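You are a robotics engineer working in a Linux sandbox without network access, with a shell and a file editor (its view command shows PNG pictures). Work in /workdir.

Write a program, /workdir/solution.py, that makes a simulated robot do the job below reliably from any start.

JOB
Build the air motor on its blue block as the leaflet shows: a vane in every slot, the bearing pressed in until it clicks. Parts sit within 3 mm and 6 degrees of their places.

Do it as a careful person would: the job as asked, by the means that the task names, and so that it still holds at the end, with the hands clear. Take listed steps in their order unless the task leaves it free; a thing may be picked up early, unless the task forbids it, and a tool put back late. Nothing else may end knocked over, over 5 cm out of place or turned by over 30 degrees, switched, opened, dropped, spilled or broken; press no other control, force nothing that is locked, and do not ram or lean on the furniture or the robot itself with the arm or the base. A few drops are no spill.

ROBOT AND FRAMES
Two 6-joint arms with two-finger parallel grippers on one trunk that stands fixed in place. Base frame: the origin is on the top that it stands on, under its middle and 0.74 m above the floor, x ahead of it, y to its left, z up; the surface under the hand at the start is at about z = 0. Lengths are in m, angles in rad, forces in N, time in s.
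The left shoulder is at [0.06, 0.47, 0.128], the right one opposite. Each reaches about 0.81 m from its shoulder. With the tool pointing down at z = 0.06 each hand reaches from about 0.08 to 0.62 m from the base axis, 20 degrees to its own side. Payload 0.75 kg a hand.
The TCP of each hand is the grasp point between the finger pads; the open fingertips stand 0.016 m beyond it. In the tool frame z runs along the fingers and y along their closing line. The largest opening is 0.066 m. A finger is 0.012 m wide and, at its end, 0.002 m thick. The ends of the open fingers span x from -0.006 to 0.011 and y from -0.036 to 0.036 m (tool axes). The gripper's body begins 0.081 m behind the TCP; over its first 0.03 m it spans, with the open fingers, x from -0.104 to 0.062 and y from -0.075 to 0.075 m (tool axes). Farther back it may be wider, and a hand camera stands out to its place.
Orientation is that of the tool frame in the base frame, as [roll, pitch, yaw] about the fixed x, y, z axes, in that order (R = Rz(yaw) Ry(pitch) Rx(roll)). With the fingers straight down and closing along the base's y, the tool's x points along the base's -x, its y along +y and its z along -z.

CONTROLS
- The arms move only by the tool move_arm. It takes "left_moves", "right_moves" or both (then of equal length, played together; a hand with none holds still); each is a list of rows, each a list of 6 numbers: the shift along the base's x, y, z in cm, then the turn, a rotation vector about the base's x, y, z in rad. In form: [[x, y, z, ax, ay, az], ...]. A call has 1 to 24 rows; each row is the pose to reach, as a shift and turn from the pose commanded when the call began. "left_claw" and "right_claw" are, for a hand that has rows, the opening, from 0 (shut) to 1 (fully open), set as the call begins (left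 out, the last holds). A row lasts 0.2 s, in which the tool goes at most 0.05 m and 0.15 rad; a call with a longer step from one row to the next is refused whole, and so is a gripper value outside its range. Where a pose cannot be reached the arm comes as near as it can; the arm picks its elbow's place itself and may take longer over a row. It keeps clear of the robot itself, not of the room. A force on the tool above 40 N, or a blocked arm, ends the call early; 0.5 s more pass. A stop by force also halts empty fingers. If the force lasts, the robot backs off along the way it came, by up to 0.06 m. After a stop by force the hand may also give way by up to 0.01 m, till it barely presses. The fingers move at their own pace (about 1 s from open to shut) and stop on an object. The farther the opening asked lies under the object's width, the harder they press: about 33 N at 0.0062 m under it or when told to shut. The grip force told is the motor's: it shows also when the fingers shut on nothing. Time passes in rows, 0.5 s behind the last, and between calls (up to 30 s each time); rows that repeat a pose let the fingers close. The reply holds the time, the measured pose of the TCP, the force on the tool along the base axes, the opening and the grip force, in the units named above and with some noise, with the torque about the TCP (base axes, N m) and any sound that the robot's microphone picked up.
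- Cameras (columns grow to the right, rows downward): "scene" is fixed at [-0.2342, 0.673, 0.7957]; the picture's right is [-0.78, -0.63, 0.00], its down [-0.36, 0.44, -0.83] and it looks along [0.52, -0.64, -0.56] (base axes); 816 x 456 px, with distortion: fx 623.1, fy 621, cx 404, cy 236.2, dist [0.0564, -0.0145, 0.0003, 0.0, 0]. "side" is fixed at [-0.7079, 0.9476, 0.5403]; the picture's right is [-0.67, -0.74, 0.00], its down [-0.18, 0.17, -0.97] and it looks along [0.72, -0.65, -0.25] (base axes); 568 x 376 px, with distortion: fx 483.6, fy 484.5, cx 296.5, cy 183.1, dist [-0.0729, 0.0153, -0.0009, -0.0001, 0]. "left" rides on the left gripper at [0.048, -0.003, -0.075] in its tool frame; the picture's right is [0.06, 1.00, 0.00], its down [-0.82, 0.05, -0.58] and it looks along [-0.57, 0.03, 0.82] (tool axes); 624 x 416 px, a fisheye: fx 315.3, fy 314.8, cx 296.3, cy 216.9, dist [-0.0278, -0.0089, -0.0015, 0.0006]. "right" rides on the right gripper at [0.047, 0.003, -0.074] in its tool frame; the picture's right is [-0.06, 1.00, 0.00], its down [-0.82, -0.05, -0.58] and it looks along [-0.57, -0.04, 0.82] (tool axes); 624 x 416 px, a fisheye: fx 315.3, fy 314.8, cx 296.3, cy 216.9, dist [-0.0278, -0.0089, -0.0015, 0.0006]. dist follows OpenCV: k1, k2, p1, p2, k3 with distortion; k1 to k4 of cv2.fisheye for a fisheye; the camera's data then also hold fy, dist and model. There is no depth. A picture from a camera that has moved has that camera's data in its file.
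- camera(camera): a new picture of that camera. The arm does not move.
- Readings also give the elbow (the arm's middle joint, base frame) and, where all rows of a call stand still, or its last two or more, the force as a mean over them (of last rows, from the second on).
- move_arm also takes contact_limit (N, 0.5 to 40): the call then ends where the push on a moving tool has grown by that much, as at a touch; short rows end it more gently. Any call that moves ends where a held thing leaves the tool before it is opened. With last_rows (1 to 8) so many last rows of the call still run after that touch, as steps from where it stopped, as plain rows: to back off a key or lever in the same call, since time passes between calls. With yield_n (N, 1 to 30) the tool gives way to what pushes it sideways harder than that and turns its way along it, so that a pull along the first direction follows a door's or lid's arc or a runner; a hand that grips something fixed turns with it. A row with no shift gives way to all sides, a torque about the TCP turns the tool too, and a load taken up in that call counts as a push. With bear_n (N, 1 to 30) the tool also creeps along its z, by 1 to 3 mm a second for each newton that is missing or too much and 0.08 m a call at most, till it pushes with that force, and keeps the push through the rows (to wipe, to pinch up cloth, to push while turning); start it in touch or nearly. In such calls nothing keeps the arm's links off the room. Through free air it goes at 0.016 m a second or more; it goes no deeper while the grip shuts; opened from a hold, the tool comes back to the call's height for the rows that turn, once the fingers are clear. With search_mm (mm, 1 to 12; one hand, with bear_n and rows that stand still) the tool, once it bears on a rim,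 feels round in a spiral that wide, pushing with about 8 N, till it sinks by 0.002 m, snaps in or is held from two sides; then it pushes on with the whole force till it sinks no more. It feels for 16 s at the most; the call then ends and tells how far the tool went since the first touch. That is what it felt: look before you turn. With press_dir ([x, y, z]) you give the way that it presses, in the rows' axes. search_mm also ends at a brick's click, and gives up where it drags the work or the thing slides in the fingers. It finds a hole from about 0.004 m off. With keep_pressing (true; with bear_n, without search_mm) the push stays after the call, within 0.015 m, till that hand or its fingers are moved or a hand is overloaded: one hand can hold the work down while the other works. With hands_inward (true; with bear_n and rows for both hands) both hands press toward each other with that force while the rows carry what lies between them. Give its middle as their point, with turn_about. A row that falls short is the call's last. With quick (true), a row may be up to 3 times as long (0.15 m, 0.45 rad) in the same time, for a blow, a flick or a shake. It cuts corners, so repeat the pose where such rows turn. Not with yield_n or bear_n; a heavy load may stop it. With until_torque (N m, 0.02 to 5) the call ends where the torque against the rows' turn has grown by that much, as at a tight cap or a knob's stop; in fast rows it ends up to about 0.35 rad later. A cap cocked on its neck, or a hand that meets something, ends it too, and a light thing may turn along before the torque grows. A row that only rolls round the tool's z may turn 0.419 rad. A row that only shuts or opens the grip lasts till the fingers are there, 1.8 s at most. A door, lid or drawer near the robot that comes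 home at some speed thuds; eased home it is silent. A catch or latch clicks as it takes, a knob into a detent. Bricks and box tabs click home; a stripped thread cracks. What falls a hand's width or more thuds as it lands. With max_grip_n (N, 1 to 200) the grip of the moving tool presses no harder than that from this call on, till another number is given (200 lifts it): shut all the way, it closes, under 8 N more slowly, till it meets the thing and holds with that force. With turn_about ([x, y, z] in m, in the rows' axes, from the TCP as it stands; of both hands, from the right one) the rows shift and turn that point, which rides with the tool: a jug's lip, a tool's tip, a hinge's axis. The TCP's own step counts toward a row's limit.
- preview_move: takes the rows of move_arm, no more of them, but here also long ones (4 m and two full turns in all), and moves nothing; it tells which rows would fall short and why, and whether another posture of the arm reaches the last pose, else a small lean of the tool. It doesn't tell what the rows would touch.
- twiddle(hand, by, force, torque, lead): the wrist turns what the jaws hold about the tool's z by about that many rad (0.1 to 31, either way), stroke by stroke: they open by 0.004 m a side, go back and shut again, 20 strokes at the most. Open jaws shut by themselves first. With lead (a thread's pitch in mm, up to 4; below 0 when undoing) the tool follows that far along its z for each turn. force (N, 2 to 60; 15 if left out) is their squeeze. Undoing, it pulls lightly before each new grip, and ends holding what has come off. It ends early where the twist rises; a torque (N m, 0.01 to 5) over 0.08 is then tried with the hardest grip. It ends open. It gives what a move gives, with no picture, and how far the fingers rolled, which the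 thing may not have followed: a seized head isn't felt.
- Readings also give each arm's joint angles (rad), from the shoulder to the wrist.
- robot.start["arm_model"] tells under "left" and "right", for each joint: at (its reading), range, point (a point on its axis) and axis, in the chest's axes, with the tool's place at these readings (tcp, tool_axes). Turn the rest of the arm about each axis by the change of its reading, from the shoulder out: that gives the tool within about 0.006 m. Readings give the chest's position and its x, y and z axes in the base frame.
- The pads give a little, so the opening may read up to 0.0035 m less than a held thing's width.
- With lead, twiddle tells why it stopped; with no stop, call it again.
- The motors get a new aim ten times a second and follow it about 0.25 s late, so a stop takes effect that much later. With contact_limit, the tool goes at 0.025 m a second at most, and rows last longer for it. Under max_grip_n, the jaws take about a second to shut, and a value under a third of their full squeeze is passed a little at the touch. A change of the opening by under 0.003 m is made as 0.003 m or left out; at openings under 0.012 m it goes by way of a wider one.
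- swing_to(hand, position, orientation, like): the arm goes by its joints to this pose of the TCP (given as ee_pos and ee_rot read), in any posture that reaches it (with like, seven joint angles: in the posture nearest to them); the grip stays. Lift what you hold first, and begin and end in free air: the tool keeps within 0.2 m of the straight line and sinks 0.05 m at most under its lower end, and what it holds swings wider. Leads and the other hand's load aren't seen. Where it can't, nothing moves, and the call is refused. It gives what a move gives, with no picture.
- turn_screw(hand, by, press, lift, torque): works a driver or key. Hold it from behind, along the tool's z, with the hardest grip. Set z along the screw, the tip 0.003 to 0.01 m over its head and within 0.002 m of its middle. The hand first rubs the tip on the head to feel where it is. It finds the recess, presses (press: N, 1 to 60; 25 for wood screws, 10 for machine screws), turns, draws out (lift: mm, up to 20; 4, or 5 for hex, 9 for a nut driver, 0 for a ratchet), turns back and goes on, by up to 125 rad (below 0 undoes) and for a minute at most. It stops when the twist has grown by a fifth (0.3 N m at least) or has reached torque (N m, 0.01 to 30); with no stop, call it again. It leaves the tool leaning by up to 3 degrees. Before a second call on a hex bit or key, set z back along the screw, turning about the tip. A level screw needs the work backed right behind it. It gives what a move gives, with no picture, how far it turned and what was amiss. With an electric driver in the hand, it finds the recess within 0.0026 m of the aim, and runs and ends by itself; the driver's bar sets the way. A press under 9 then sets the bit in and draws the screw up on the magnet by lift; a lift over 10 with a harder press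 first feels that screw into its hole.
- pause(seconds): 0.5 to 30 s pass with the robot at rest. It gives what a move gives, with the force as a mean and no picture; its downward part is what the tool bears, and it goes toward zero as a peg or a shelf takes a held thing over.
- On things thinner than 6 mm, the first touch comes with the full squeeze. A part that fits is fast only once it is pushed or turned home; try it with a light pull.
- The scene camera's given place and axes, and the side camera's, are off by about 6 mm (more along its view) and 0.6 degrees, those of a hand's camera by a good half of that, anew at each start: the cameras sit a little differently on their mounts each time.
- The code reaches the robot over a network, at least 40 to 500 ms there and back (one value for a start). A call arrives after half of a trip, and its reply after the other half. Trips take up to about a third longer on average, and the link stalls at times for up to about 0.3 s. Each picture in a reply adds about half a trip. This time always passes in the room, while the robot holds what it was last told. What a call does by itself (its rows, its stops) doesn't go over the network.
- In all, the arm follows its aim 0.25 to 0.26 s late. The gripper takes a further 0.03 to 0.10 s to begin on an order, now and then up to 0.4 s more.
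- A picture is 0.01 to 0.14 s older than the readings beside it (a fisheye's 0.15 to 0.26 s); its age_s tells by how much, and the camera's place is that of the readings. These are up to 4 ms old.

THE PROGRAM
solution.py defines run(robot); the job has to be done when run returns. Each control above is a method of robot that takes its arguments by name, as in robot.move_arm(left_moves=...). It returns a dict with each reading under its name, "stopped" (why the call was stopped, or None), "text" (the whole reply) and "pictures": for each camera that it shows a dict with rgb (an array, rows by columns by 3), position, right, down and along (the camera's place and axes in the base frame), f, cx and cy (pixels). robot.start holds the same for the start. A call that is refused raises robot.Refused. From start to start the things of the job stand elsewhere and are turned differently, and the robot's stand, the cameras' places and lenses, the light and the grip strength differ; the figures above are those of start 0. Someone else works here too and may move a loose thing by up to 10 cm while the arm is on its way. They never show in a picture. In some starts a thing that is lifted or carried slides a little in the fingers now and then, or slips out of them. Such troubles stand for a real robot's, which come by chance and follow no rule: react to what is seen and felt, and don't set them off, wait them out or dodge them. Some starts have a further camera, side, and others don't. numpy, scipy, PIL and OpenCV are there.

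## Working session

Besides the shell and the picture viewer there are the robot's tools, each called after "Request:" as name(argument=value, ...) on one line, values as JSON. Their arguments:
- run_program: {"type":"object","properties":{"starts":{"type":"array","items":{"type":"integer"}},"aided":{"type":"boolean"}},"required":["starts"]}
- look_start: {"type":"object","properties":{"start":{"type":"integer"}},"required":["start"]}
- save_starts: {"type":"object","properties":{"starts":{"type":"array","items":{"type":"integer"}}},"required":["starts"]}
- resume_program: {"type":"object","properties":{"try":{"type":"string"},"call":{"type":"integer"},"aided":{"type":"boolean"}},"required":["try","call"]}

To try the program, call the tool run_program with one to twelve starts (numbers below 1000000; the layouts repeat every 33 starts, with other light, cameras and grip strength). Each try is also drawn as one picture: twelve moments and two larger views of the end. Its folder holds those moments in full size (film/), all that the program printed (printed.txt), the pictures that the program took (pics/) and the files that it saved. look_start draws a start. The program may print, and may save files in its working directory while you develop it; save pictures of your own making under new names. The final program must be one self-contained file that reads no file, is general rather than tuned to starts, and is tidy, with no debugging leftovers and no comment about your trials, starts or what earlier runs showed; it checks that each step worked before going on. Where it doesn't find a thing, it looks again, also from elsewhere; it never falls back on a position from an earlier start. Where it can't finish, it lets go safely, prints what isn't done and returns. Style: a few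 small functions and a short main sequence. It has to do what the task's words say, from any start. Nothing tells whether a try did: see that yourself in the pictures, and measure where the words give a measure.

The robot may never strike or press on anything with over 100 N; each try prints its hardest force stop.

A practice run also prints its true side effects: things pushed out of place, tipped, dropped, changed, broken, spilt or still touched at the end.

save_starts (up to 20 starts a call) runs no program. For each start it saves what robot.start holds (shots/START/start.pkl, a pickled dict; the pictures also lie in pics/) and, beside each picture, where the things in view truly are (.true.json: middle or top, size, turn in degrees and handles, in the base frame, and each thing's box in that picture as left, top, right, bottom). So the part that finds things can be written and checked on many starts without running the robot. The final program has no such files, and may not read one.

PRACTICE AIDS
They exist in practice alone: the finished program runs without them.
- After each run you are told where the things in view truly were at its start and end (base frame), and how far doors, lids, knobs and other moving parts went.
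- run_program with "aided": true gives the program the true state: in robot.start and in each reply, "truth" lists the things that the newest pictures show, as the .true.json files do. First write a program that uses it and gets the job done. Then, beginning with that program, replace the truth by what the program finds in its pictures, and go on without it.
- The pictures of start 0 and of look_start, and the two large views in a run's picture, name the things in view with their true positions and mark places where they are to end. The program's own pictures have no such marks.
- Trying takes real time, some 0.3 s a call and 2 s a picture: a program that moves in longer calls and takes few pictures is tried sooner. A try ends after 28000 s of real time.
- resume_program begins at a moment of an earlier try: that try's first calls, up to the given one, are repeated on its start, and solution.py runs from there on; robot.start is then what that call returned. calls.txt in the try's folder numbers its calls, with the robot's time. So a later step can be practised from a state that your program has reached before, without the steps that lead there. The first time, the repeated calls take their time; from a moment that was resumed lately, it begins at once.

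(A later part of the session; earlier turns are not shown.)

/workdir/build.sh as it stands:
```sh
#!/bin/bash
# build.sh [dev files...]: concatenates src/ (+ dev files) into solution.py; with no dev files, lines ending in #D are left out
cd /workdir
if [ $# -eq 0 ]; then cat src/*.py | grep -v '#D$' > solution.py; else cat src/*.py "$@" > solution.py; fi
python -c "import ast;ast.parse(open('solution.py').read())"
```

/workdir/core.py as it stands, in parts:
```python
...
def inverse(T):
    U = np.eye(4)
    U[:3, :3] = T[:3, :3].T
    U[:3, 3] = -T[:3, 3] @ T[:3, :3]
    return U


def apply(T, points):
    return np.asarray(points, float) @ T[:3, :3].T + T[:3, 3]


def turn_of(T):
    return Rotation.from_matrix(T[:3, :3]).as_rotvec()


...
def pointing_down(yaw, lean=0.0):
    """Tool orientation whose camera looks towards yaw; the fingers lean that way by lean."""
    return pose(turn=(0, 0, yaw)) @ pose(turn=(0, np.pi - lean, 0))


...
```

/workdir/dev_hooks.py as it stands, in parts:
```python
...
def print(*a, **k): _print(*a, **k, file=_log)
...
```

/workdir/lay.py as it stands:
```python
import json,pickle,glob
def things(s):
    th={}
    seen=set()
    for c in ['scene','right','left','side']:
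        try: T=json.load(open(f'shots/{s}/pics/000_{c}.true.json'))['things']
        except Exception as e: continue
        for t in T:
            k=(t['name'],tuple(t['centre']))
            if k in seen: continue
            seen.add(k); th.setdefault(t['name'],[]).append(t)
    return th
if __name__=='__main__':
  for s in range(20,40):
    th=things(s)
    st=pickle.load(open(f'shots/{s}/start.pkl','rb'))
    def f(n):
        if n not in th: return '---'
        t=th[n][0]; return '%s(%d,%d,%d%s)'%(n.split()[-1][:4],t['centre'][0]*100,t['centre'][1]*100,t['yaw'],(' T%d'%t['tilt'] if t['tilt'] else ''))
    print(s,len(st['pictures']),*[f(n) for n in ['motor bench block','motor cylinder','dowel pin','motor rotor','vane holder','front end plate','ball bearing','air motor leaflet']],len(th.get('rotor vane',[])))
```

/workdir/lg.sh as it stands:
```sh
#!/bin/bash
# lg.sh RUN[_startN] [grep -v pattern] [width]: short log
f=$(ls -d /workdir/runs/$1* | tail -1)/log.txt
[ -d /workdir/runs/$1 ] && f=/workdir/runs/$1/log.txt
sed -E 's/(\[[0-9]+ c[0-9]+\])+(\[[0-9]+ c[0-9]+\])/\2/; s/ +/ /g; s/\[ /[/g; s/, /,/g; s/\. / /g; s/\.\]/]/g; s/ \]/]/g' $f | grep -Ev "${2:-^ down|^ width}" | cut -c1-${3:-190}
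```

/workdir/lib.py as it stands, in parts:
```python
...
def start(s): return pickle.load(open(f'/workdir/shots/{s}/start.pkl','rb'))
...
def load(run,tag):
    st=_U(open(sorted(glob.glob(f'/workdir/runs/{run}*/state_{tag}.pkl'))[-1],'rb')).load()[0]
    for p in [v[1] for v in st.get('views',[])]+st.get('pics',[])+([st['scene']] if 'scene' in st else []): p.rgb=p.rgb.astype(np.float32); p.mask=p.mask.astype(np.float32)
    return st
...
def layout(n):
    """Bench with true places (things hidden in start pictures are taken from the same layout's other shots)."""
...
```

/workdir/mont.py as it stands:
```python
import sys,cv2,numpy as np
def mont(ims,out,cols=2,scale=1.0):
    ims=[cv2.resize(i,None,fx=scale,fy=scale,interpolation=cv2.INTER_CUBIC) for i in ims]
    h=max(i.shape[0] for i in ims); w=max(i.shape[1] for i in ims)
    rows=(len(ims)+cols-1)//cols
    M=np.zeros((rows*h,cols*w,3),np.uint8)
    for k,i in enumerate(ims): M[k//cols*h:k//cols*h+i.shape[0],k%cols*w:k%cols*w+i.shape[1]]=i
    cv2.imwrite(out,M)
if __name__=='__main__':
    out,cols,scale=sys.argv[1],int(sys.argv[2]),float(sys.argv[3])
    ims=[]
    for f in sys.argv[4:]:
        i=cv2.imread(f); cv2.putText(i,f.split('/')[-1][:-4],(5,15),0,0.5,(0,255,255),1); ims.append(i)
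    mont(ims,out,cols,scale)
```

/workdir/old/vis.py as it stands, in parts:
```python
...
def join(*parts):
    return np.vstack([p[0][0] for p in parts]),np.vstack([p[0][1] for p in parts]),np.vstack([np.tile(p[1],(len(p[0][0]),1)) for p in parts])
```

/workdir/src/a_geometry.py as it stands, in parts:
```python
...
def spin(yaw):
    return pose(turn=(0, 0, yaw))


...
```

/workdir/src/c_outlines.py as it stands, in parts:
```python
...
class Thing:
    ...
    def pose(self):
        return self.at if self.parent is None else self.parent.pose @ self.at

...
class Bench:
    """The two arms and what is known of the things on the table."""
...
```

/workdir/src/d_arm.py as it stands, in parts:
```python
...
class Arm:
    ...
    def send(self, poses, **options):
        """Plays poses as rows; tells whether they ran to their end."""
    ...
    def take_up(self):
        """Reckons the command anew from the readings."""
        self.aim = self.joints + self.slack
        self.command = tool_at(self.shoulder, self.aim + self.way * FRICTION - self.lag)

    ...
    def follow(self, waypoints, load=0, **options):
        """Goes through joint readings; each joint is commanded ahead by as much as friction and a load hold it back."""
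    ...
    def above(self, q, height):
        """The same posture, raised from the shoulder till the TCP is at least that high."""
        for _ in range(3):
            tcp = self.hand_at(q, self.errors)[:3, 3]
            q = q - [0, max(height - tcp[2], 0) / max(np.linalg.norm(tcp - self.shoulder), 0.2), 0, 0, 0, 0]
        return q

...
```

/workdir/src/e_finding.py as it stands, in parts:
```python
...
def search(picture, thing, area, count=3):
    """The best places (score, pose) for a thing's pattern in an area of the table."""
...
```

View /workdir/runs/054_start50/trouble614.jpg

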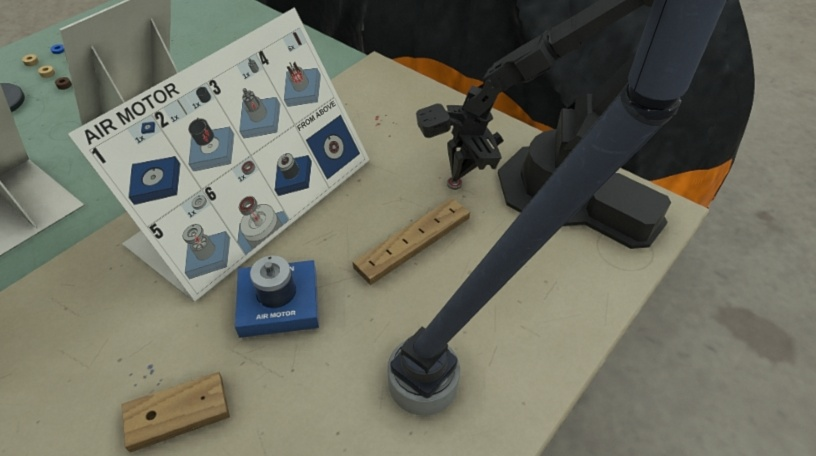

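```bash
cd /workdir && cat dev_prev.py; ls runs/049*/; head -c 1500 runs/049*/log.txt; cat dry.py
```

```text
def run(robot):
    np.set_printoptions(precision=3, suppress=True, linewidth=200)
    log = open('log.txt', 'w', buffering=1)
    b = Bench(robot); arm = b.arms[0]
    def preview(poses):
        rows = [[*(100 * (T[:3, 3] - arm.command[:3, 3])), *turn_of(T @ inverse(arm.command))] for T in poses]
        try: r = robot.preview_move(right_moves=np.array(rows).tolist())
        except robot.Refused as e: return 'REFUSED %s' % e
        return r['text']
    def scan(tag, R, z, bearing):
        rs = np.arange(0.17, 0.02, -0.007)
        u = np.array([np.cos(bearing), np.sin(bearing), 0])
        t = preview([pose((0.1, -0.25, 0.15)) @ R] + [pose(u * r + [0, 0, z]) @ R for r in rs])
        m = re.search(r'\(row (\d+): ([^;]*); short by ([\d.]+)', t)
        print(tag, (round(rs[int(m[1]) - 2] + float(m[3]), 3), int(m[1]), m[2][-22:]) if m else t[:100], file=log)
    for yaw in np.arange(-90, 270, 7.5):
        bearing = -90 if -45 < yaw < 225 else -135
        scan('down %.1f' % yaw, pointing_down(np.radians(yaw + bearing + 90)), 0.05, np.radians(bearing))
    for z in (0.02, 0.04, 0.06, 0.1, 0.15, 0.2):
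        for yaw in (45, 90):
            scan('z %.2f yaw %d' % (z, yaw), pointing_down(np.radians(yaw)), z, -np.pi / 2)
    for lean in (-0.3, 0.2, 0.4, 0.6, 0.8, 1.0, 1.2):
        for yaw in (90, 45, 0):
          for z in (0.04, 0.15):
            scan('lean %.2f yaw %d z %.2f' % (lean, yaw, z), spin(np.pi / 2) @ pose(turn=(0, -lean, 0)) @ pointing_down(np.radians(yaw - 90)), z, -np.pi / 2)
calls.txt
film.png
log.txt
printed.txt
solution.py
down -90.0 (np.float64(0.085), 1, '(1 is at the shoulder)')
down -82.5 (np.float64(0.075), 1, '(1 is at the shoulder)')
down -75.0 (np.float64(0.064), 1, '(1 is at the shoulder)')
down -67.5 (np.float64(0.053), 1, '(1 is at the shoulder)')
down -60.0 (np.float64(0.04), 1, '(1 is at the shoulder)')
down -52.5 (np.float64(0.027), 1, '(1 is at the shoulder)')
down -45.0 (np.float64(0.416), 2, '(1 is at the shoulder)')
down -37.5 (np.float64(0.088), 15, " meet the robot's body")
down -30.0 (np.float64(0.092), 14, " meet the robot's body")
down -22.5 (np.float64(0.095), 14, " meet the robot's body")
down -15.0 (np.float64(0.095), 14, " meet the robot's body")
down -7.5 (np.float64(0.096), 14, " meet the robot's body")
down 0.0 (np.float64(0.096), 14, " meet the robot's body")
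down 7.5 (np.float64(0.095), 14, " meet the robot's body")
down 15.0 (np.float64(0.096), 14, " meet the robot's body")
down 22.5 (np.float64(0.097), 14, " meet the robot's body")
down 30.0 (np.float64(0.096), 14, " meet the robot's body")
down 37.5 (np.float64(0.09), 14, " meet the robot's body")
down 45.0 (np.float64(0.08), 16, " meet the robot's body")
down 52.5 (np.float64(0.073), 17, " meet the robot's body")
down 60.0 (np.float64(0.068), 18, " meet the robot's body")
down 67.5 (np.float64(0.062), 18, " meet the robot's body")
down 75.0 (np.float64(0.09), 14, " meet the robot's body")
down 82.5 (np.float64(0.119), 10, " meet the robot's body")
down 90.0 (np.float64(0.129), 9, " meet the robot's body")
dow"""dry.py N..: the whole job with an ideal robot and ideal sight; reports the least room to leaflet / pole / parts."""
import sys, time, traceback
from multiprocessing import Pool
import lib
from lib import *
class Ideal:
    Refused = ValueError
    def __init__(s, n):
        s.start = start(n); s.state = dict(s.start); s.rows = 0; s.calls = 0; s.worst = {}; s.step = ''
    def move_arm(s, **k):
        side = 'left' if 'left_moves' in k else 'right'; arm = [a for a in s.bench.arms if a.side == side][0]
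        T0 = arm.command; s.state = dict(s.state); s.calls += 1; last = T0
        b = s.bench; groups = dict(leaflet=b.leaflet.points, pole=b.obstacles(*b.things))
        if s.travelling: groups['parts'] = np.vstack([t.points for t in b.things if t.known and not t.held and t is not b.leaflet])
        load = [apply(inverse(arm.pose), p.points) for p in b.carried if p.parent is arm]; load = [(p.min(0), p.max(0)) for p in load]
        for row in k[side + '_moves']:
            T = pose(T0[:3, 3] + np.array(row[:3]) / 100); T[:3, :3] = pose(turn=row[3:])[:3, :3] @ T0[:3, :3]; s.rows += 1
            if np.linalg.norm((T - last)[:3, 3]) > 0.05 or np.linalg.norm(turn_of(T @ inverse(last))) > 0.15: s.worst['long'] = (0, s.step)
            last = T; q = joints_for(arm.shoulder, T)
            for name, pts in groups.items():
                if name == 'parts' and T[2, 3] < s.floor: continue
                hand = arm.hand_at(q, arm.errors); P = apply(inverse(hand), pts)
                elbow = apply(pose(arm.shoulder, (0, 0, q[0])) @ pose(turn=(0, q[1], 0)), UPPER_ARM); fore = apply(hand, [0, 0, -HAND]) - elbow
                along = np.clip((pts - elbow) @ fore / FOREARM ** 2, 0, 1)
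                r = min(gap_to_hand(P, arm.opening, arm.opening, load), np.linalg.norm(elbow + along[:, None] * fore - pts, axis=1).min() - 0.04)
                if r < s.worst.get(name, (1,))[0]: s.worst[name] = (r, s.step + '/' + side[0] + '/z%d' % (T[2, 3] * 100))
        s.state[side + '_ee_pos'], s.state[side + '_ee_rot'] = T[:3, 3], Rotation.from_matrix(T[:3, :3]).as_euler('xyz')
        if side + '_claw' in k: s.state[side + '_gripper_width'] = k[side + '_claw'] * OPEN
        s.state.update(stopped=None, heard='snap'); return s.state
def bench_for(n, robot):
    L = layout(n); b = Bench(robot); robot.bench = b
    for t, l in zip(b.things[:8], L.things): t.put(None, l.at, LYING)
    if n % 33 == 4: b.holder.put(None, flat(0.042, -0.184, np.radians(-91)), LYING)
    if not b.leaflet.known:
        scene = Picture(robot.start['pictures']['scene'])
        off = b.block.at[:3, 3] - search(scene, b.block, TABLE)[0][1][:3, 3]
        b.leaflet.put(None, pose(np.clip(off, -0.03, 0.03)) @ search(scene, b.leaflet, TABLE)[0][1], LYING)
    if L.rotor.truth['tilt'] > 45:
        b.rotor.fallen.put(None, L.rotor.at @ spin(-np.pi / 2), LYING); b.rotor.put(b.rotor.fallen, LAID, np.zeros(6))
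    return b
def track(arm, things):
    for t in things: t.found = True
def calibrate(arm, block):
    n = sum(look_at(arm, apply(block.pose, [0, 0, 0.034]), *v) for v in lib.VIEWS)
    if n < 5: NOTES.append('cal%d' % n)
    return block.at
def survey(bench, things):
    views = [outlook(bench, np.array([x, y, 0]), 0) for x, y in OUTLOOKS]
    if not all(views): NOTES.append('views%d' % sum(map(len, views)))
    if things: raise Trouble('lost ' + things[0].name)
def push_home(arm, things, goal, most):
    arm.straight(goal()); return 0.0
def vane_ends(arm):
    for yaw in (None, 0.9, -0.9):
        if yaw is None or look_at(arm, apply(arm.bench.rotor.pose, [0, 0, 0.056]), 0.09, yaw): yield np.full(6, 0.02)
_travel, _plan, _turn = Arm.travel, lib.plan, lib.turn_rotor
def travel(self, T):
    self.robot.travelling, self.robot.floor = True, T[2, 3] + 0.02
    try: _travel(self, T)
    finally: self.robot.travelling = False
def plan(bench, part, *a):
    arm, grip = _plan(bench, part, *a); NOTES.append('%s:%s%d' % (part.name[0], arm.side[0], round((np.pi - tilt_of(grip)) * 10))); return arm, grip
Arm.travel = travel; Arm.holds = lambda s, p: True
NOTES = []
vars(lib).update(track=track, calibrate=calibrate, survey=survey, push_home=push_home, vane_ends=vane_ends, plan=plan, spot=lambda *a: True, clear_view=lambda a: None,
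                 check_held=lambda *a: None, measure_held=lambda arm, things, *a: track(arm, things), FRICTION=np.zeros(6), LAG=np.zeros(6))
def one(n):
    NOTES.clear(); t0 = time.time(); robot = Ideal(n); robot.travelling = False; b = bench_for(n, robot)
    try:
        for arm in b.arms: arm.park()
        for step in STEPS[1:]:
            robot.step = step.__name__; step(b)
        for arm in b.arms: arm.park()
    except Trouble as e: NOTES.append('TROUBLE %s %s' % (robot.step, e))
    except Exception: NOTES.append(traceback.format_exc())
    return '%d rows %d cpu %d ' % (n, robot.rows, time.time() - t0) + ' '.join('%s %d %s' % (k[:4], v[0] * 1e3, v[1]) for k, v in robot.worst.items() if v[0] < 0.02) + ' | ' + ' '.join(NOTES)
if __name__ == '__main__':
    for l in Pool().imap(one, map(int, sys.argv[1:])): print(l, flush=True)
```

```bash
cd /workdir && ./lg.sh 054_start52 '^CHECK|calibrate| width| guesses|slot costs|truth \[' 200 | awk '/STEP set_cylinder/,/END/' | head -50; grep -n True runs/054_start52/moves.txt | cut -c1-200
```

```text
STEP set_cylinder
[43 c141] spot cylinder True 145 112 [-0.13 0.12] true-off [2 -0] 1
plan cylinder right 3.58 lean 0.75 [0.54 0.07 2.4 1.45 0.5 -1.99] [1.01 0.82 0.98 0.05 0.61 -0.03]
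[44 c145] settle cylinder [2.3 0.9 12.4 9.1 10.7] [(118,76)]
[45 c147] settle cylinder [0 1.3 0.3 6.3 -1.1] [(123,70)]
[46 c149] settle cylinder [-1.1 0.7 0.1 5.6 -1.8] [(122,71)]
[47 c152] round [-0.15 0 -1.03 1.96 3.33] [(129,88)]
 held 116 84 [-0.18 -0.21 -0.35 4.42 -16.65] true [-2 -1 -0] tilt 0
 peek cylinder 116 87 [0 0.06 -0.06 1.23 -6.61] true [-1 -2 -1] tilt 1 (47,47,array([-0.78,24.19,89.34]))
 peek cylinder 116 83 [0.02 0.01 -0.02 0.5 -23.83] true [-2 -1 -0] tilt 0 (47,46,array([0.64,24.79,89.98]))
[54 c161] settle cylinder [-0.5 -0.8 6.7 3.1 -2] [(46,46),(116,80)]
[55 c163] settle cylinder [1.4 0.3 -1.9 6.9 2.7] [(56,52),(116,86)]
[56 c165] settle cylinder [-0.5 0.5 -4.7 6.3 1.8] [(58,52),(116,81)]
[57 c167] settle cylinder [0 -0.7 1.5 2.1 3.6] [(49,48),(116,79)]
[58 c169] lower cylinder 58.3 [0.3 0.2 -1.4 2.5 2.5] 0.5 [(61,50),(116,78)] true [-2 -2 -1] tilt 0
[59 c171] lower cylinder 53.8 [-0.1 -0.4 3.3 5.1 2.3] 1.2 [(59,52),(116,76)] true [-1 -1 -1] tilt 0
[60 c173] lower cylinder 48.3 [0.3 0.2 3.3 5.7 3.2] -0.4 [(61,53),(116,77)] true [-2 -2 -0] tilt 1
[61 c175] lower cylinder 34.0 [1 -0.6 -0.8 3.4 2.8] 0.4 [(70,58),(116,77)] true [-2 -2 -1] tilt 1
[62 c177] lower cylinder 26.0 [1.2 0.3 -1.2 3 -3] 1.2 [(76,61),(116,83)] true [-2 -1 -1] tilt 0
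[63 c179] lower cylinder 18.0 [1.1 0 2.2 1.8 -5.6] 1.3 [(73,63),(116,83)] true [-2 -1 -1] tilt 1
[64 c181] lower cylinder 9.0 [1.1 -0.2 0.1 1.8 -1.9] -0.2 [(81,57),(116,74)] true [-2 -1 -1] tilt 1
[65 c183] lower cylinder 2.0 [1.2 -0.5 0.7 3.8 -3.2] 1.1 [(73,51),(116,69)] true [-1 -2 -0] tilt 1
[66 c185] lower cylinder -3.0 [1 -1.1 5.3 10.6 -3.9] 2.8 [(74,50),(113,70)] true [-2 -2 -1] tilt 0
 AGAIN
STOPPED stopped in row 4 (right hand): the force on the tool passed its limit at 40 N (the readings are from after the stop); the commanded pose is now the measured one
TROUBLE set_cylinder the arm met something on its way
STOPPED stopped in row 8 (right hand): the force on the tool passed its limit at 40 N (the readings are from after the stop); the commanded pose is now the measured one
STOPPED stopped in row 4 (right hand): the force on the tool passed its limit at 40 N (the readings are from after the stop); the commanded pose is now the measured one
TROUBLE set_cylinder the arm met something on its way
STOPPED stopped in row 8 (right hand): the force on the tool passed its limit at 40 N (the readings are from after the stop); the commanded pose is now the measured one
STOPPED stopped in row 5 (right hand): the force on the tool passed its limit at 40 N (the readings are from after the stop); the commanded pose is now the measured one
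TROUBLE set_cylinder the arm met something on its way
[67 c197] spot block True 128 111 [0.21 -0.32] true-off [1 -0] -0
[70 c199] peek cylinder 122 99 [2.58 5.61 1.06 179.74 -796.38] true [-1 -0 -1] tilt 8 (47,45,array([0.97,28.22,89.76]))
 peek cylinder 121 86 [-0.01 0.07 0.09 1.54 -1932.46] true [-1 -0 -1] tilt 8 (47,47,array([1.35,28.42,89.95]))
TROUBLE set_cylinder a place is out of reach
ENOUGH
END 202 404 cam 79 move 277 cpu 48 ['pin [1 27 56] -149/4',[]]
108:(187, 'right', 14, 438.2, [1.004, 0.794, 0.0, 0.812, 0.091, 0.824, -0.093], [-14.0, -18.2, -8.0], [0.26, -0.26, -0.06], True)
109:(189, 'right', 11, 441.2, [1.0, 0.801, 0.0, 0.761, 0.087, 0.86, -0.098], [-13.6, -20.1, -9.2], [0.27, -0.19, -0.04], True)
110:(190, 'right', 16, 443.0, [0.984, 0.798, 0.0, 0.775, 0.086, 0.897, -0.101], [-12.1, -14.8, -7.0], [-0.3, 0.21, 0.02], True)
111:(192, 'right', 11, 445.9, [0.986, 0.803, 0.0, 0.719, 0.091, 0.909, -0.105], [1.4, 2.9, -1.7], [0.29, -0.2, -0.04], True)
112:(193, 'right', 16, 447.8, [0.967, 0.789, 0.0, 0.761, 0.096, 0.942, -0.124], [-5.0, -6.9, -3.7], [-0.38, 0.12, 0.03], True)
```

```bash
cd /workdir && grep -E '^\((15[3-9]|16[0-2]|18[2-9]|19[0-9]|20[0-2]),' runs/054_start52/moves.txt; cat t17.py | head -30
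```

```text
(153, 'right', 2, 376.0, [0.539, 0.072, 0.0, 2.398, 1.47, 0.499, -2.014], [0.6, 1.1, 4.5], [0.12, 0.04, 0.04], False)
(154, 'right', 6, 378.1, [0.543, -0.04, 0.0, 2.358, 1.196, 0.532, -1.695], [0.2, -0.2, -11.9], [-0.09, -0.19, -0.3], False)
(156, 'right', 21, 385.8, [1.093, 0.536, 0.0, 1.25, -0.035, 0.642, 0.084], [2.0, 3.6, 3.1], [-0.36, 0.13, 0.0], False)
(158, 'right', 15, 393.9, [0.852, 0.564, 0.0, 1.166, 0.232, 0.7, -0.307], [3.5, 2.6, 3.1], [-0.31, 0.22, 0.07], False)
(160, 'right', 13, 401.3, [1.0, 0.768, 0.0, 0.848, 0.096, 0.792, -0.106], [11.8, 17.5, 0.7], [-0.37, 0.17, 0.04], False)
(162, 'right', 7, 404.2, [1.002, 0.768, 0.0, 0.873, 0.101, 0.777, -0.113], [5.4, 6.1, 3.2], [-0.26, 0.29, 0.02], False)
(182, 'right', 4, 430.5, [1.004, 0.81, 0.0, 0.998, 0.11, 0.6, -0.127], [3.6, 5.0, 3.1], [-0.34, 0.2, 0.06], False)
(184, 'right', 3, 432.6, [1.0, 0.812, 0.0, 0.998, 0.124, 0.595, -0.136], [-6.1, -8.8, 4.8], [-0.32, 0.25, -0.16], False)
(186, 'right', 12, 436.6, [1.0, 0.805, 0.0, 0.806, 0.093, 0.822, -0.096], [-0.8, -1.1, -12.7], [0.33, -0.09, -0.03], False)
(187, 'right', 14, 438.2, [1.004, 0.794, 0.0, 0.812, 0.091, 0.824, -0.093], [-14.0, -18.2, -8.0], [0.26, -0.26, -0.06], True)
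(189, 'right', 11, 441.2, [1.0, 0.801, 0.0, 0.761, 0.087, 0.86, -0.098], [-13.6, -20.1, -9.2], [0.27, -0.19, -0.04], True)
(190, 'right', 16, 443.0, [0.984, 0.798, 0.0, 0.775, 0.086, 0.897, -0.101], [-12.1, -14.8, -7.0], [-0.3, 0.21, 0.02], True)
(192, 'right', 11, 445.9, [0.986, 0.803, 0.0, 0.719, 0.091, 0.909, -0.105], [1.4, 2.9, -1.7], [0.29, -0.2, -0.04], True)
(193, 'right', 16, 447.8, [0.967, 0.789, 0.0, 0.761, 0.096, 0.942, -0.124], [-5.0, -6.9, -3.7], [-0.38, 0.12, 0.03], True)
(195, 'right', 11, 451.5, [0.969, 0.735, 0.0, 0.693, 0.098, 0.976, -0.12], [-1.1, -0.3, -11.3], [0.27, -0.21, -0.04], False)
(196, 'right', 14, 455.3, [0.773, 0.52, 0.0, 1.122, 0.152, 1.014, -0.265], [5.3, 5.4, 2.3], [-0.3, 0.21, 0.04], False)
(198, 'right', 15, 460.1, [1.082, 0.485, 0.0, 1.286, 0.012, 0.63, 0.016], [1.9, 2.2, 4.2], [-0.35, 0.23, 0.01], False)
(200, 'right', 14, 467.6, [0.838, 0.552, 0.0, 1.19, 0.29, 0.691, -0.398], [2.5, 1.7, 2.6], [-0.28, 0.21, 0.09], False)
from lib import *
import lib
def state(run, call):
    st = lib._U(open(sorted(glob.glob(f'/workdir/runs/{run}*/tr_{call:03d}.pkl'))[-1], 'rb')).load()[0]
    arm, things = st['arm'], st['things']
    arm.robot = Replay(shot(run, call))
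    return arm, things
def top_view(picture, thing, z, half=32, res=0.1):
    xs = np.arange(-half, half, res) * MM
    P = np.stack(np.meshgrid(xs, -xs, z * MM), -1)[:, :, 0]
    return picture.sample(picture.rgb, picture.pixels(apply(inverse(picture.eye) @ thing.pose, P)))
if __name__ == '__main__':
    ims = []
    for run, call in (('046', 171), ('046', 166), ('045', 174), ('045', 180), ('045', 260), ('046', 308)):
        arm, things = state(run, call)
        picture = track(arm, things)
        cyl = arm.bench.cylinder
        im = np.clip(top_view(picture, cyl, 45) * 2, 0, 255)[..., ::-1].astype(np.uint8).copy()
        for (x, y), r in (((0, 0), 29), ((0, -2.95), 23.5), ((0, 24.7), 2.22)):
            for a in np.arange(0, TURN, 0.5 if r < 5 else 0.1):
                im[int(round((32 - y - r * np.sin(a)) * 10)), int(round((32 + x + r * np.cos(a)) * 10))] = (0, 255, 0)
        ims.append(cv2.resize(im[10:210, 160:480], None, fx=2, fy=2, interpolation=cv2.INTER_NEAREST))
    mont(ims, 'v/a.png', 2, 1)
```

```bash
cd /workdir && cat > dev_prev2.py <<'EOF'
def run(robot):
    np.set_printoptions(precision=3, suppress=True, linewidth=200)
    log = open('log.txt', 'w', buffering=1)
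    b = Bench(robot); arm = b.arms[0]
    def preview(poses):
        rows = [[*(100 * (T[:3, 3] - arm.command[:3, 3])), *turn_of(T @ inverse(arm.command))] for T in poses]
        try: r = robot.preview_move(right_moves=np.array(rows).tolist())
        except robot.Refused as e: return 'REFUSED %s' % e
        return r['text']
    for bearing in (0.1, 0.6, 1.1, 1.6):
      for z in (0.008, 0.04):
        for lean in (-0.3, 0, 0.3):
          for yaw in (0, 30, 60, 90, -45):
            R = spin(bearing) @ pose(turn=(0, -lean, 0)) @ pointing_down(np.radians(yaw))
            rs = np.arange(0.25, 0.1, -0.007)
            u = np.array([np.cos(bearing), np.sin(bearing), 0]); s = arm.shoulder * [1, 1, 0]
            t = preview([pose(s + u * 0.3 + [0, 0, 0.15]) @ R] + [pose(s + u * r + [0, 0, z]) @ R for r in rs])
            m = re.search(r'\(row (\d+): ([^;]*); short by ([\d.]+)', t)
            print('P', (bearing, z, lean, yaw) + ((round(float(rs[int(m[1]) - 2] + float(m[3])), 3), int(m[1]), m[2]) if m else (0, 0, t[:100])), file=log)
    arm = b.arms[1]
    def posture(q2, z):
        q = np.array([0, 1.0, q2, 0, 0.6, 0])
        for _ in range(4):
            q[1] = 1.2; q = arm.above(q, z); q[4] = np.pi - 0.75 - q[1] - q[2]
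        return q
    def go(q, step):
        n = 1 + int(np.abs(q - arm.aim)[1:3].max() / step)
        ok = arm.follow(np.linspace(arm.aim, q, n + 1)[1:])
        return 'ok' if ok else 'STOP' + re.search(r'row (\d+)', arm.reply['stopped'])[1]
    def sure(q):
        for _ in range(4):
            if go(q, 0.012) == 'ok': return
    go(posture(1.3, 0.2), 0.06)
    for q2 in (1.05, 0.95, 0.85, 0.75, 0.65):
        out = []
        for step in (0.05, 0.03, 0.018):
            sure(posture(q2, 0.15) - [0, 0, 0.03, 0, 0, 0]); sure(posture(q2, 0.13))
            out.append(('raise', step, go(posture(q2, 0.13) - [0, 0.099, 0, 0, 0, 0], step), arm.reply['left_ft_force']))
        for step in (0.14, 0.08, 0.04):
            sure(posture(q2, 0.2))
            out.append(('in', step, go(posture(q2 + 0.27, 0.2), step)))
            sure(posture(q2 + 0.27, 0.2))
            out.append(('out', step, go(posture(q2, 0.2), step), arm.reply['left_ft_force']))
        print('F', q2, out, file=log)
EOF
./build.sh dev_prev2.py
```

```text
(no output)
```

Request:
run_program(starts=[0], aided=true)

```text
start 0: the program ran to its end; ended at 156 s after 226 calls; force stops 0; side effects: none; picture: runs/055_start0/film.png
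truly, at the start (base frame, m): motor bench block middle [0.304, -0.149, 0.017], turned 176.0 degrees; motor cylinder middle [0.36, -0.007, 0.023], turned 37.0 degrees; dowel pin middle [0.164, 0.082, 0.039], turned -120.0 degrees; motor rotor middle [0.117, -0.018, 0.042], turned -88.0 degrees; rotor vane middle [0.266, -0.291, 0.028], turned 23.0 degrees; rotor vane middle [0.279, -0.324, 0.028], turned 23.0 degrees; rotor vane middle [0.293, -0.357, 0.028], turned 23.0 degrees; rotor vane middle [0.307, -0.391, 0.028], turned 23.0 degrees; rotor vane middle [0.321, -0.424, 0.028], turned 23.0 degrees; rotor vane middle [0.335, -0.457, 0.028], turned 23.0 degrees; front end plate middle [0.127, -0.32, 0.006], turned 47.0 degrees; ball bearing middle [0.512, -0.399, 0.004], turned 157.0 degrees; vane holder middle [0.3, -0.374, 0.009], turned -67.0 degrees; fuse stand middle [0.275, 0.74, 0.007], turned 0.0 degrees; air motor leaflet middle [0.565, -0.068, 0.133], turned -88.0 degrees
truly, at the end (base frame, m): motor bench block middle [0.304, -0.149, 0.017], turned 176.0 degrees; motor cylinder middle [0.36, -0.007, 0.023], turned 37.0 degrees; dowel pin middle [0.164, 0.082, 0.039], turned -120.0 degrees; motor rotor middle [0.117, -0.018, 0.042], turned -88.0 degrees; rotor vane middle [0.266, -0.291, 0.028], turned 23.0 degrees; rotor vane middle [0.279, -0.324, 0.028], turned 23.0 degrees; rotor vane middle [0.293, -0.357, 0.028], turned 23.0 degrees; rotor vane middle [0.307, -0.391, 0.028], turned 23.0 degrees; rotor vane middle [0.321, -0.424, 0.028], turned 23.0 degrees; rotor vane middle [0.335, -0.457, 0.028], turned 23.0 degrees; front end plate middle [0.127, -0.32, 0.006], turned 47.0 degrees; ball bearing middle [0.512, -0.399, 0.004], turned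 157.0 degrees; vane holder middle [0.3, -0.374, 0.009], turned -67.0 degrees; rod handle leaflet middle [0.906, 0.17, 0.113], turned 90.0 degrees; air motor leaflet middle [0.565, -0.068, 0.133], turned -88.0 degrees
```

```bash
cd /workdir && grep '^F' runs/055_start0/log.txt; python - <<'EOF'
import collections
D=collections.OrderedDict(); why=collections.Counter()
for l in open('runs/055_start0/log.txt'):
    if l[0]=='P':
        b,z,lean,yaw,r,row,w=eval(l[2:]); D.setdefault((b,z),[]).append('%3d%s'%(r*1e3, {True:'j'}.get('joint' in w,' '))); why[w]+=1
for k,v in D.items(): print(k,' '.join(v[:5]),'|',' '.join(v[5:10]),'|',' '.join(v[10:]))
print(why)
EOF
```

```text
F 1.05 [('raise', 0.05, 'ok', [16.2, -0.5, -1.4]), ('raise', 0.03, 'ok', [9.4, -0.2, -4.2]), ('raise', 0.018, 'ok', [7.4, -0.9, -4.1]), ('in', 0.14, 'ok'), ('out', 0.14, 'ok', [-18.9, -0.5, -5.0]), ('in', 0.08, 'ok'), ('out', 0.08, 'ok', [-19.7, -0.7, -5.5]), ('in', 0.04, 'ok'), ('out', 0.04, 'ok', [-20.5, 0.5, -4.4])]
F 0.95 [('raise', 0.05, 'ok', [0.0, -0.1, -7.4]), ('raise', 0.03, 'ok', [5.2, 0.3, -5.2]), ('raise', 0.018, 'ok', [-1.0, 0.4, -6.8]), ('in', 0.14, 'ok'), ('out', 0.14, 'ok', [-21.6, 0.1, -5.5]), ('in', 0.08, 'ok'), ('out', 0.08, 'ok', [-21.6, -0.5, -5.1]), ('in', 0.04, 'ok'), ('out', 0.04, 'ok', [-21.6, -0.9, -5.6])]
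F 0.85 [('raise', 0.05, 'ok', [1.7, 0.0, -5.5]), ('raise', 0.03, 'ok', [0.7, 0.6, -6.8]), ('raise', 0.018, 'ok', [15.3, -0.6, -0.9]), ('in', 0.14, 'ok'), ('out', 0.14, 'ok', [-23.1, -0.5, -6.1]), ('in', 0.08, 'ok'), ('out', 0.08, 'ok', [-22.6, 0.1, -7.1]), ('in', 0.04, 'ok'), ('out', 0.04, 'ok', [-23.2, -0.2, -5.5])]
F 0.75 [('raise', 0.05, 'ok', [23.3, 0.0, 1.6]), ('raise', 0.03, 'ok', [28.3, -0.3, 4.5]), ('raise', 0.018, 'ok', [9.7, 1.0, -4.2]), ('in', 0.14, 'ok'), ('out', 0.14, 'ok', [-24.1, -0.3, -6.5]), ('in', 0.08, 'ok'), ('out', 0.08, 'ok', [-25.1, 0.5, -6.1]), ('in', 0.04, 'ok'), ('out', 0.04, 'ok', [-26.0, 0.1, -6.3])]
F 0.65 [('raise', 0.05, 'ok', [-1.0, -0.2, -6.7]), ('raise', 0.03, 'ok', [7.9, -0.1, -4.8]), ('raise', 0.018, 'ok', [13.5, -0.8, -3.5]), ('in', 0.14, 'ok'), ('out', 0.14, 'ok', [-27.0, -0.1, -7.1]), ('in', 0.08, 'ok'), ('out', 0.08, 'ok', [-15.5, 0.4, -2.3]), ('in', 0.04, 'ok'), ('out', 0.04, 'ok', [-26.3, 0.2, -6.6])]
(0.1, 0.008) 124  149  159  157  155  | 164  165  177  181  173  | 197  191  211  212  200 
(0.1, 0.04) 126  144  156  156  151  | 132  158  172  171  168  | 152  179  189  187  184 
(0.6, 0.008) 120  147  168  163  160  | 172  166  184  179  178  | 205  197  213  220  197 
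(0.6, 0.04) 125  145  162  162  155  | 128  155  179  175  171  | 149  176  197  194  190 
(1.1, 0.008) 124  137  156  158  159  | 165  163  173  174  175  | 196  196  198  212  201 
(1.1, 0.04) 126  133  149  156  154  | 134  152  166  171  170  | 152  167  186  188  188 
(1.6, 0.008) 122  147  161  243j 147  | 169  163  184  233j 165  | 197  185  211  217j 188 
(1.6, 0.04) 124  142  158  243j 140  | 134  161  176  233j 162  | 151  177  190  217j 176 
Counter({"the arm would meet the robot's body": 114, 'joint 6 at its end (1 is at the shoulder)': 6})
```

```bash
cd /workdir && ls runs/054_start52/trouble*; python - <<'EOF'
import cv2,glob
from mont import mont
ims=[cv2.imread(f)[60:400,0:480] for f in sorted(glob.glob('runs/054_start52/trouble*'))]
mont(ims,'v/a.png',2,1.5)
EOF
```

```text
runs/054_start52/trouble187.jpg
runs/054_start52/trouble190.jpg
runs/054_start52/trouble193.jpg
```

View /workdir/v/a.png

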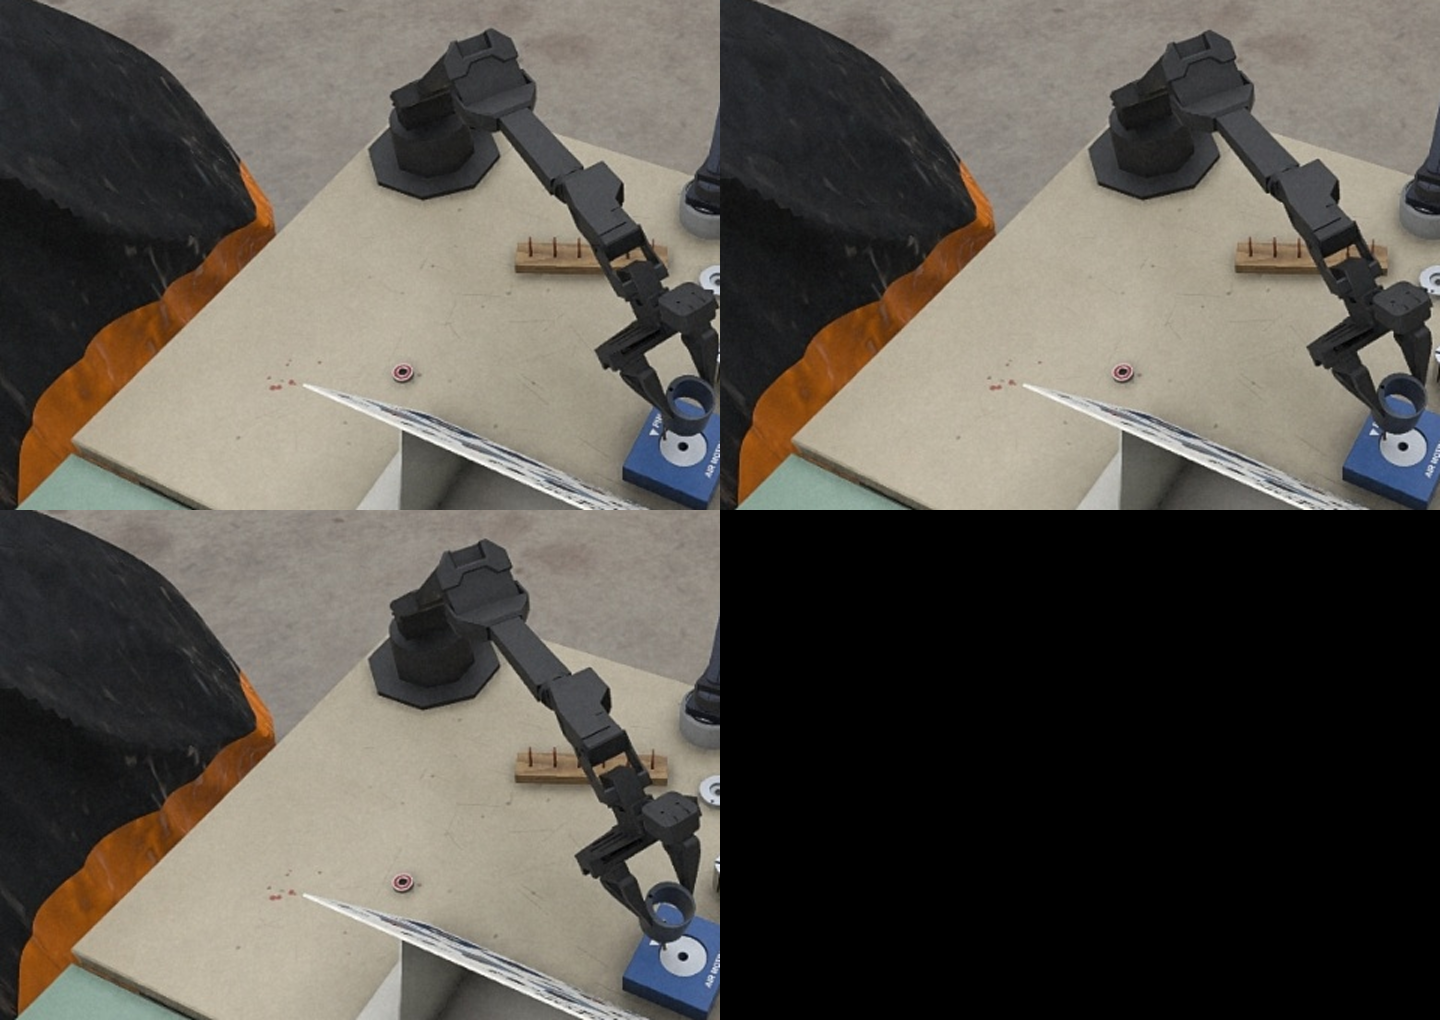

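```bash
cd /workdir && cat > dev_prev2.py <<'EOF'
def run(robot):
    np.set_printoptions(precision=3, suppress=True, linewidth=200)
    log = open('log.txt', 'w', buffering=1)
    import pickle
    class R: start = pickle.load(open('/workdir/shots/0/start.pkl', 'rb'))
    b = Bench(R); arm = b.arms[0]; arm.robot, arm.reply = robot, robot.start; arm.take_up()
    arm.send([arm.command] * 2, yield_n=30); arm.take_up()
    def posture(q2, z):
        q = np.array([0, 1.0, q2, 0, 0.6, 0])
        for _ in range(4):
            q[1] = 1.2; q = arm.above(q, z); q[4] = np.pi - 0.75 - q[1] - q[2]
        return q
    def go(q, step):
        n = 1 + int(np.abs(q - arm.aim)[1:3].max() / step)
        ok = arm.follow(np.linspace(arm.aim, q, n + 1)[1:])
        return 'ok' if ok else 'STOP' + re.search(r'row (\d+)', arm.reply['stopped'])[1]
    def sure(q):
        for _ in range(4):
            if go(q, 0.012) == 'ok': return
            print('unsure', arm.joints, file=log)
    go(posture(1.7, 0.25) + [0.85, 0, 0, 0, 0, 0], 0.06)
    go(posture(1.7, 0.25), 0.06)
    print(arm.joints, arm.aim, file=log)
    for q2 in (1.05, 0.95, 0.85, 0.75):
        out = []
        for step in (0.05, 0.03, 0.018):
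            sure(posture(q2, 0.17) - [0, 0, 0.03, 0, 0, 0]); sure(posture(q2, 0.15))
            out.append(('raise', step, go(posture(q2, 0.15) - [0, 0.099, -0.01, 0, 0, 0], step), arm.reply['right_ft_force']))
        for step in (0.14, 0.08, 0.04):
            sure(posture(q2, 0.2))
            out.append(('in', step, go(posture(q2 + 0.27, 0.2), step), arm.reply['right_ft_force']))
            sure(posture(q2 + 0.27, 0.2))
            out.append(('out', step, go(posture(q2, 0.2), step), arm.reply['right_ft_force']))
        print('F', q2, arm.joints, out, file=log)
EOF
./build.sh dev_prev2.py
```

```text
(no output)
```

Request:
resume_program(try="054_start52", call=158, aided=true)

```text
start 52: the program ran to its end; ended at 557 s after 89 calls; force stops 4, the hardest at 40 N; side effects: motor cylinder is still touched; picture: runs/056_start52/film.png
truly, at the start (base frame, m): motor bench block middle [0.42, 0.122, 0.017], turned -180.0 degrees; motor cylinder middle [0.327, -0.195, 0.023], turned -167.0 degrees; dowel pin middle [0.152, 0.224, 0.039], turned -93.0 degrees; motor rotor middle [0.281, 0.13, 0.042], turned 101.0 degrees; rotor vane middle [0.132, -0.044, 0.028], turned 24.0 degrees; rotor vane middle [0.146, -0.077, 0.028], turned 24.0 degrees; rotor vane middle [0.161, -0.11, 0.028], turned 24.0 degrees; rotor vane middle [0.175, -0.143, 0.028], turned 24.0 degrees; rotor vane middle [0.19, -0.175, 0.028], turned 24.0 degrees; rotor vane middle [0.204, -0.208, 0.028], turned 24.0 degrees; front end plate middle [0.128, 0.062, 0.006], turned -95.0 degrees; ball bearing middle [0.46, -0.265, 0.004], turned -54.0 degrees; vane holder middle [0.168, -0.126, 0.009], turned -66.0 degrees; rotor holder middle [0.154, 0.262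, 0.01], turned -93.0 degrees; air motor leaflet middle [0.599, 0.006, 0.133], turned -90.0 degrees
truly, at the end (base frame, m): motor bench block middle [0.42, 0.122, 0.017], turned -180.0 degrees; motor cylinder middle [0.746, -0.472, 0.176], turned 123.0 degrees; dowel pin middle [0.419, 0.097, 0.056], turned 31.0 degrees; motor rotor middle [0.281, 0.13, 0.042], turned 101.0 degrees; rotor vane middle [0.132, -0.044, 0.028], turned 24.0 degrees; rotor vane middle [0.146, -0.077, 0.028], turned 24.0 degrees; rotor vane middle [0.161, -0.11, 0.028], turned 24.0 degrees; rotor vane middle [0.175, -0.143, 0.028], turned 24.0 degrees; rotor vane middle [0.19, -0.175, 0.028], turned 24.0 degrees; rotor vane middle [0.204, -0.208, 0.028], turned 24.0 degrees; front end plate middle [0.128, 0.062, 0.006], turned -95.0 degrees; ball bearing middle [0.46, -0.265, 0.004], turned -54.0 degrees; handle pattern card middle [0.906, -0.11, 0.124], turned 90.0 degrees
```

```bash
cd /workdir && cat runs/056_start52/log.txt | tr -d "'" | sed 's/, /,/g'
```

```text
[ 0.001 -0.001  1.704  0.001  0.719 -0.001] [ 0.    -0.018  1.7    0.     0.71   0.   ]
F 1.05 [-0.005  0.557  1.067  0.006  0.785 -0.003] [(raise,0.05,ok,[19.0,-0.4,-2.9]),(raise,0.03,ok,[21.0,0.3,-3.2]),(raise,0.018,ok,[14.7,0.4,-5.3]),(in,0.14,ok,[20.4,0.0,-1.6]),(out,0.14,ok,[-22.2,1.1,-8.0]),(in,0.08,ok,[20.7,-0.7,-0.2]),(out,0.08,ok,[-23.1,0.7,-8.4]),(in,0.04,ok,[21.3,-1.1,-2.3]),(out,0.04,ok,[-22.0,0.5,-8.4])]
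F 0.95 [-0.005  0.612  0.977  0.003  0.82  -0.002] [(raise,0.05,ok,[11.1,0.7,-6.3]),(raise,0.03,ok,[26.4,-1.7,-1.5]),(raise,0.018,ok,[16.8,0.0,-5.3]),(in,0.14,ok,[22.1,-1.5,-0.4]),(out,0.14,ok,[-23.6,-0.3,-9.3]),(in,0.08,ok,[23.2,-0.2,-0.4]),(out,0.08,ok,[-24.0,0.2,-9.2]),(in,0.04,ok,[22.7,-1.3,-0.5]),(out,0.04,ok,[-24.7,-0.5,-9.2])]
F 0.85 [ 0.007  0.68   0.854 -0.001  0.88   0.001] [(raise,0.05,STOP3,[0.0,-1.1,-1.8]),(raise,0.03,ok,[7.8,-0.5,-8.2]),(raise,0.018,ok,[23.4,-0.5,-1.4]),(in,0.14,ok,[24.5,0.7,0.1]),(out,0.14,ok,[-27.3,0.3,-10.2]),(in,0.08,ok,[25.5,0.0,0.1]),(out,0.08,ok,[-26.9,0.1,-9.9]),(in,0.04,ok,[24.5,0.2,-0.8]),(out,0.04,ok,[-26.9,0.3,-10.9])]
F 0.75 [-0.004  0.74   0.723 -0.003  0.934 -0.004] [(raise,0.05,STOP3,[13.4,0.8,0.9]),(raise,0.03,STOP5,[-6.9,0.8,-4.1]),(raise,0.018,ok,[3.7,-0.1,-10.3]),(in,0.14,STOP2,[-18.3,-0.6,-8.5]),(out,0.14,ok,[-28.4,-0.4,-11.2]),(in,0.08,ok,[29.3,-1.3,0.7]),(out,0.08,ok,[-28.5,0.1,-11.3]),(in,0.04,ok,[27.9,-1.0,0.4]),(out,0.04,ok,[-28.5,1.0,-11.2])]
```

```bash
cd /workdir && cp -r src src_ctx9 && cat > t32.py <<'EOF'
from lib import *
P=np.array([(0.028,0.08,-0.076),(0.028,-0.08,-0.076),(0.067,0,-0.062)])
rows=[]
for l in open('runs/055_start0/log.txt'):
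    if l[0]=='P':
        b,z,lean,yaw,r,row,w=eval(l[2:])
        if 'joint' in w: continue
        T=pose((r,0,z))@pose(turn=(0,-lean,0))@pointing_down(np.radians(yaw))
        X=apply(T,P); R=np.hypot(X[:,0],X[:,1]); k=R.argmin()
        rows.append((R[k]*1e3,X[k,2]*1e3,k,b,z,lean,yaw))
rows.sort(reverse=True)
for r in rows[:14]: print(np.round(r,2))
print(np.percentile([r[0] for r in rows],[0,25,50,75]))
from lay import *
d=[]
for n in range(33):
    L=layout(n)
    for t in L.loose:
        if t.known and t.name not in('block',): d.append((round(min(np.linalg.norm(t.at[:2,3]-[.06,s]) for s in(.47,-.47)),3),n,t.name))
print(sorted(d)[:12])
EOF
python t32.py
```

```text
[125.94  61.62   0.     0.6    0.01   0.3   30.  ]
[125.05  61.62   0.     1.1    0.01   0.3   30.  ]
[124.31  56.96   0.     0.6    0.01   0.3   90.  ]
[122.67  47.43   2.     0.6    0.01   0.3    0.  ]
[120.58  61.62   0.     0.1    0.01   0.3   30.  ]
[116.8   84.38   2.     0.1    0.01  -0.3   30.  ]
[116.53  56.96   0.     1.1    0.01   0.3   90.  ]
[116.53  56.96   0.     0.1    0.01   0.3   90.  ]
[115.51 103.17   1.     0.6    0.01  -0.3  -45.  ]
[115.28  61.62   0.     1.6    0.01   0.3   30.  ]
[114.88  84.38   2.     1.6    0.01  -0.3   30.  ]
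[114.88  84.38   2.     0.6    0.01  -0.3   30.  ]
[114.67  47.43   2.     1.6    0.01   0.3    0.  ]
[114.67  47.43   2.     0.1    0.01   0.3    0.  ]
[ 61.    95.08 102.36 110.19]
[(np.float64(0.143), 25, 'front plate'), (np.float64(0.164), 0, 'front plate'), (np.float64(0.179), 11, 'vane holder'), (np.float64(0.179), 31, 'vane holder'), (np.float64(0.183), 21, 'front plate'), (np.float64(0.184), 15, 'cylinder'), (np.float64(0.189), 17, 'bearing'), (np.float64(0.19), 29, 'pin stand'), (np.float64(0.191), 12, 'vane holder'), (np.float64(0.195), 26, 'vane holder'), (np.float64(0.196), 21, 'vane holder'), (np.float64(0.199), 8, 'front plate')]
```

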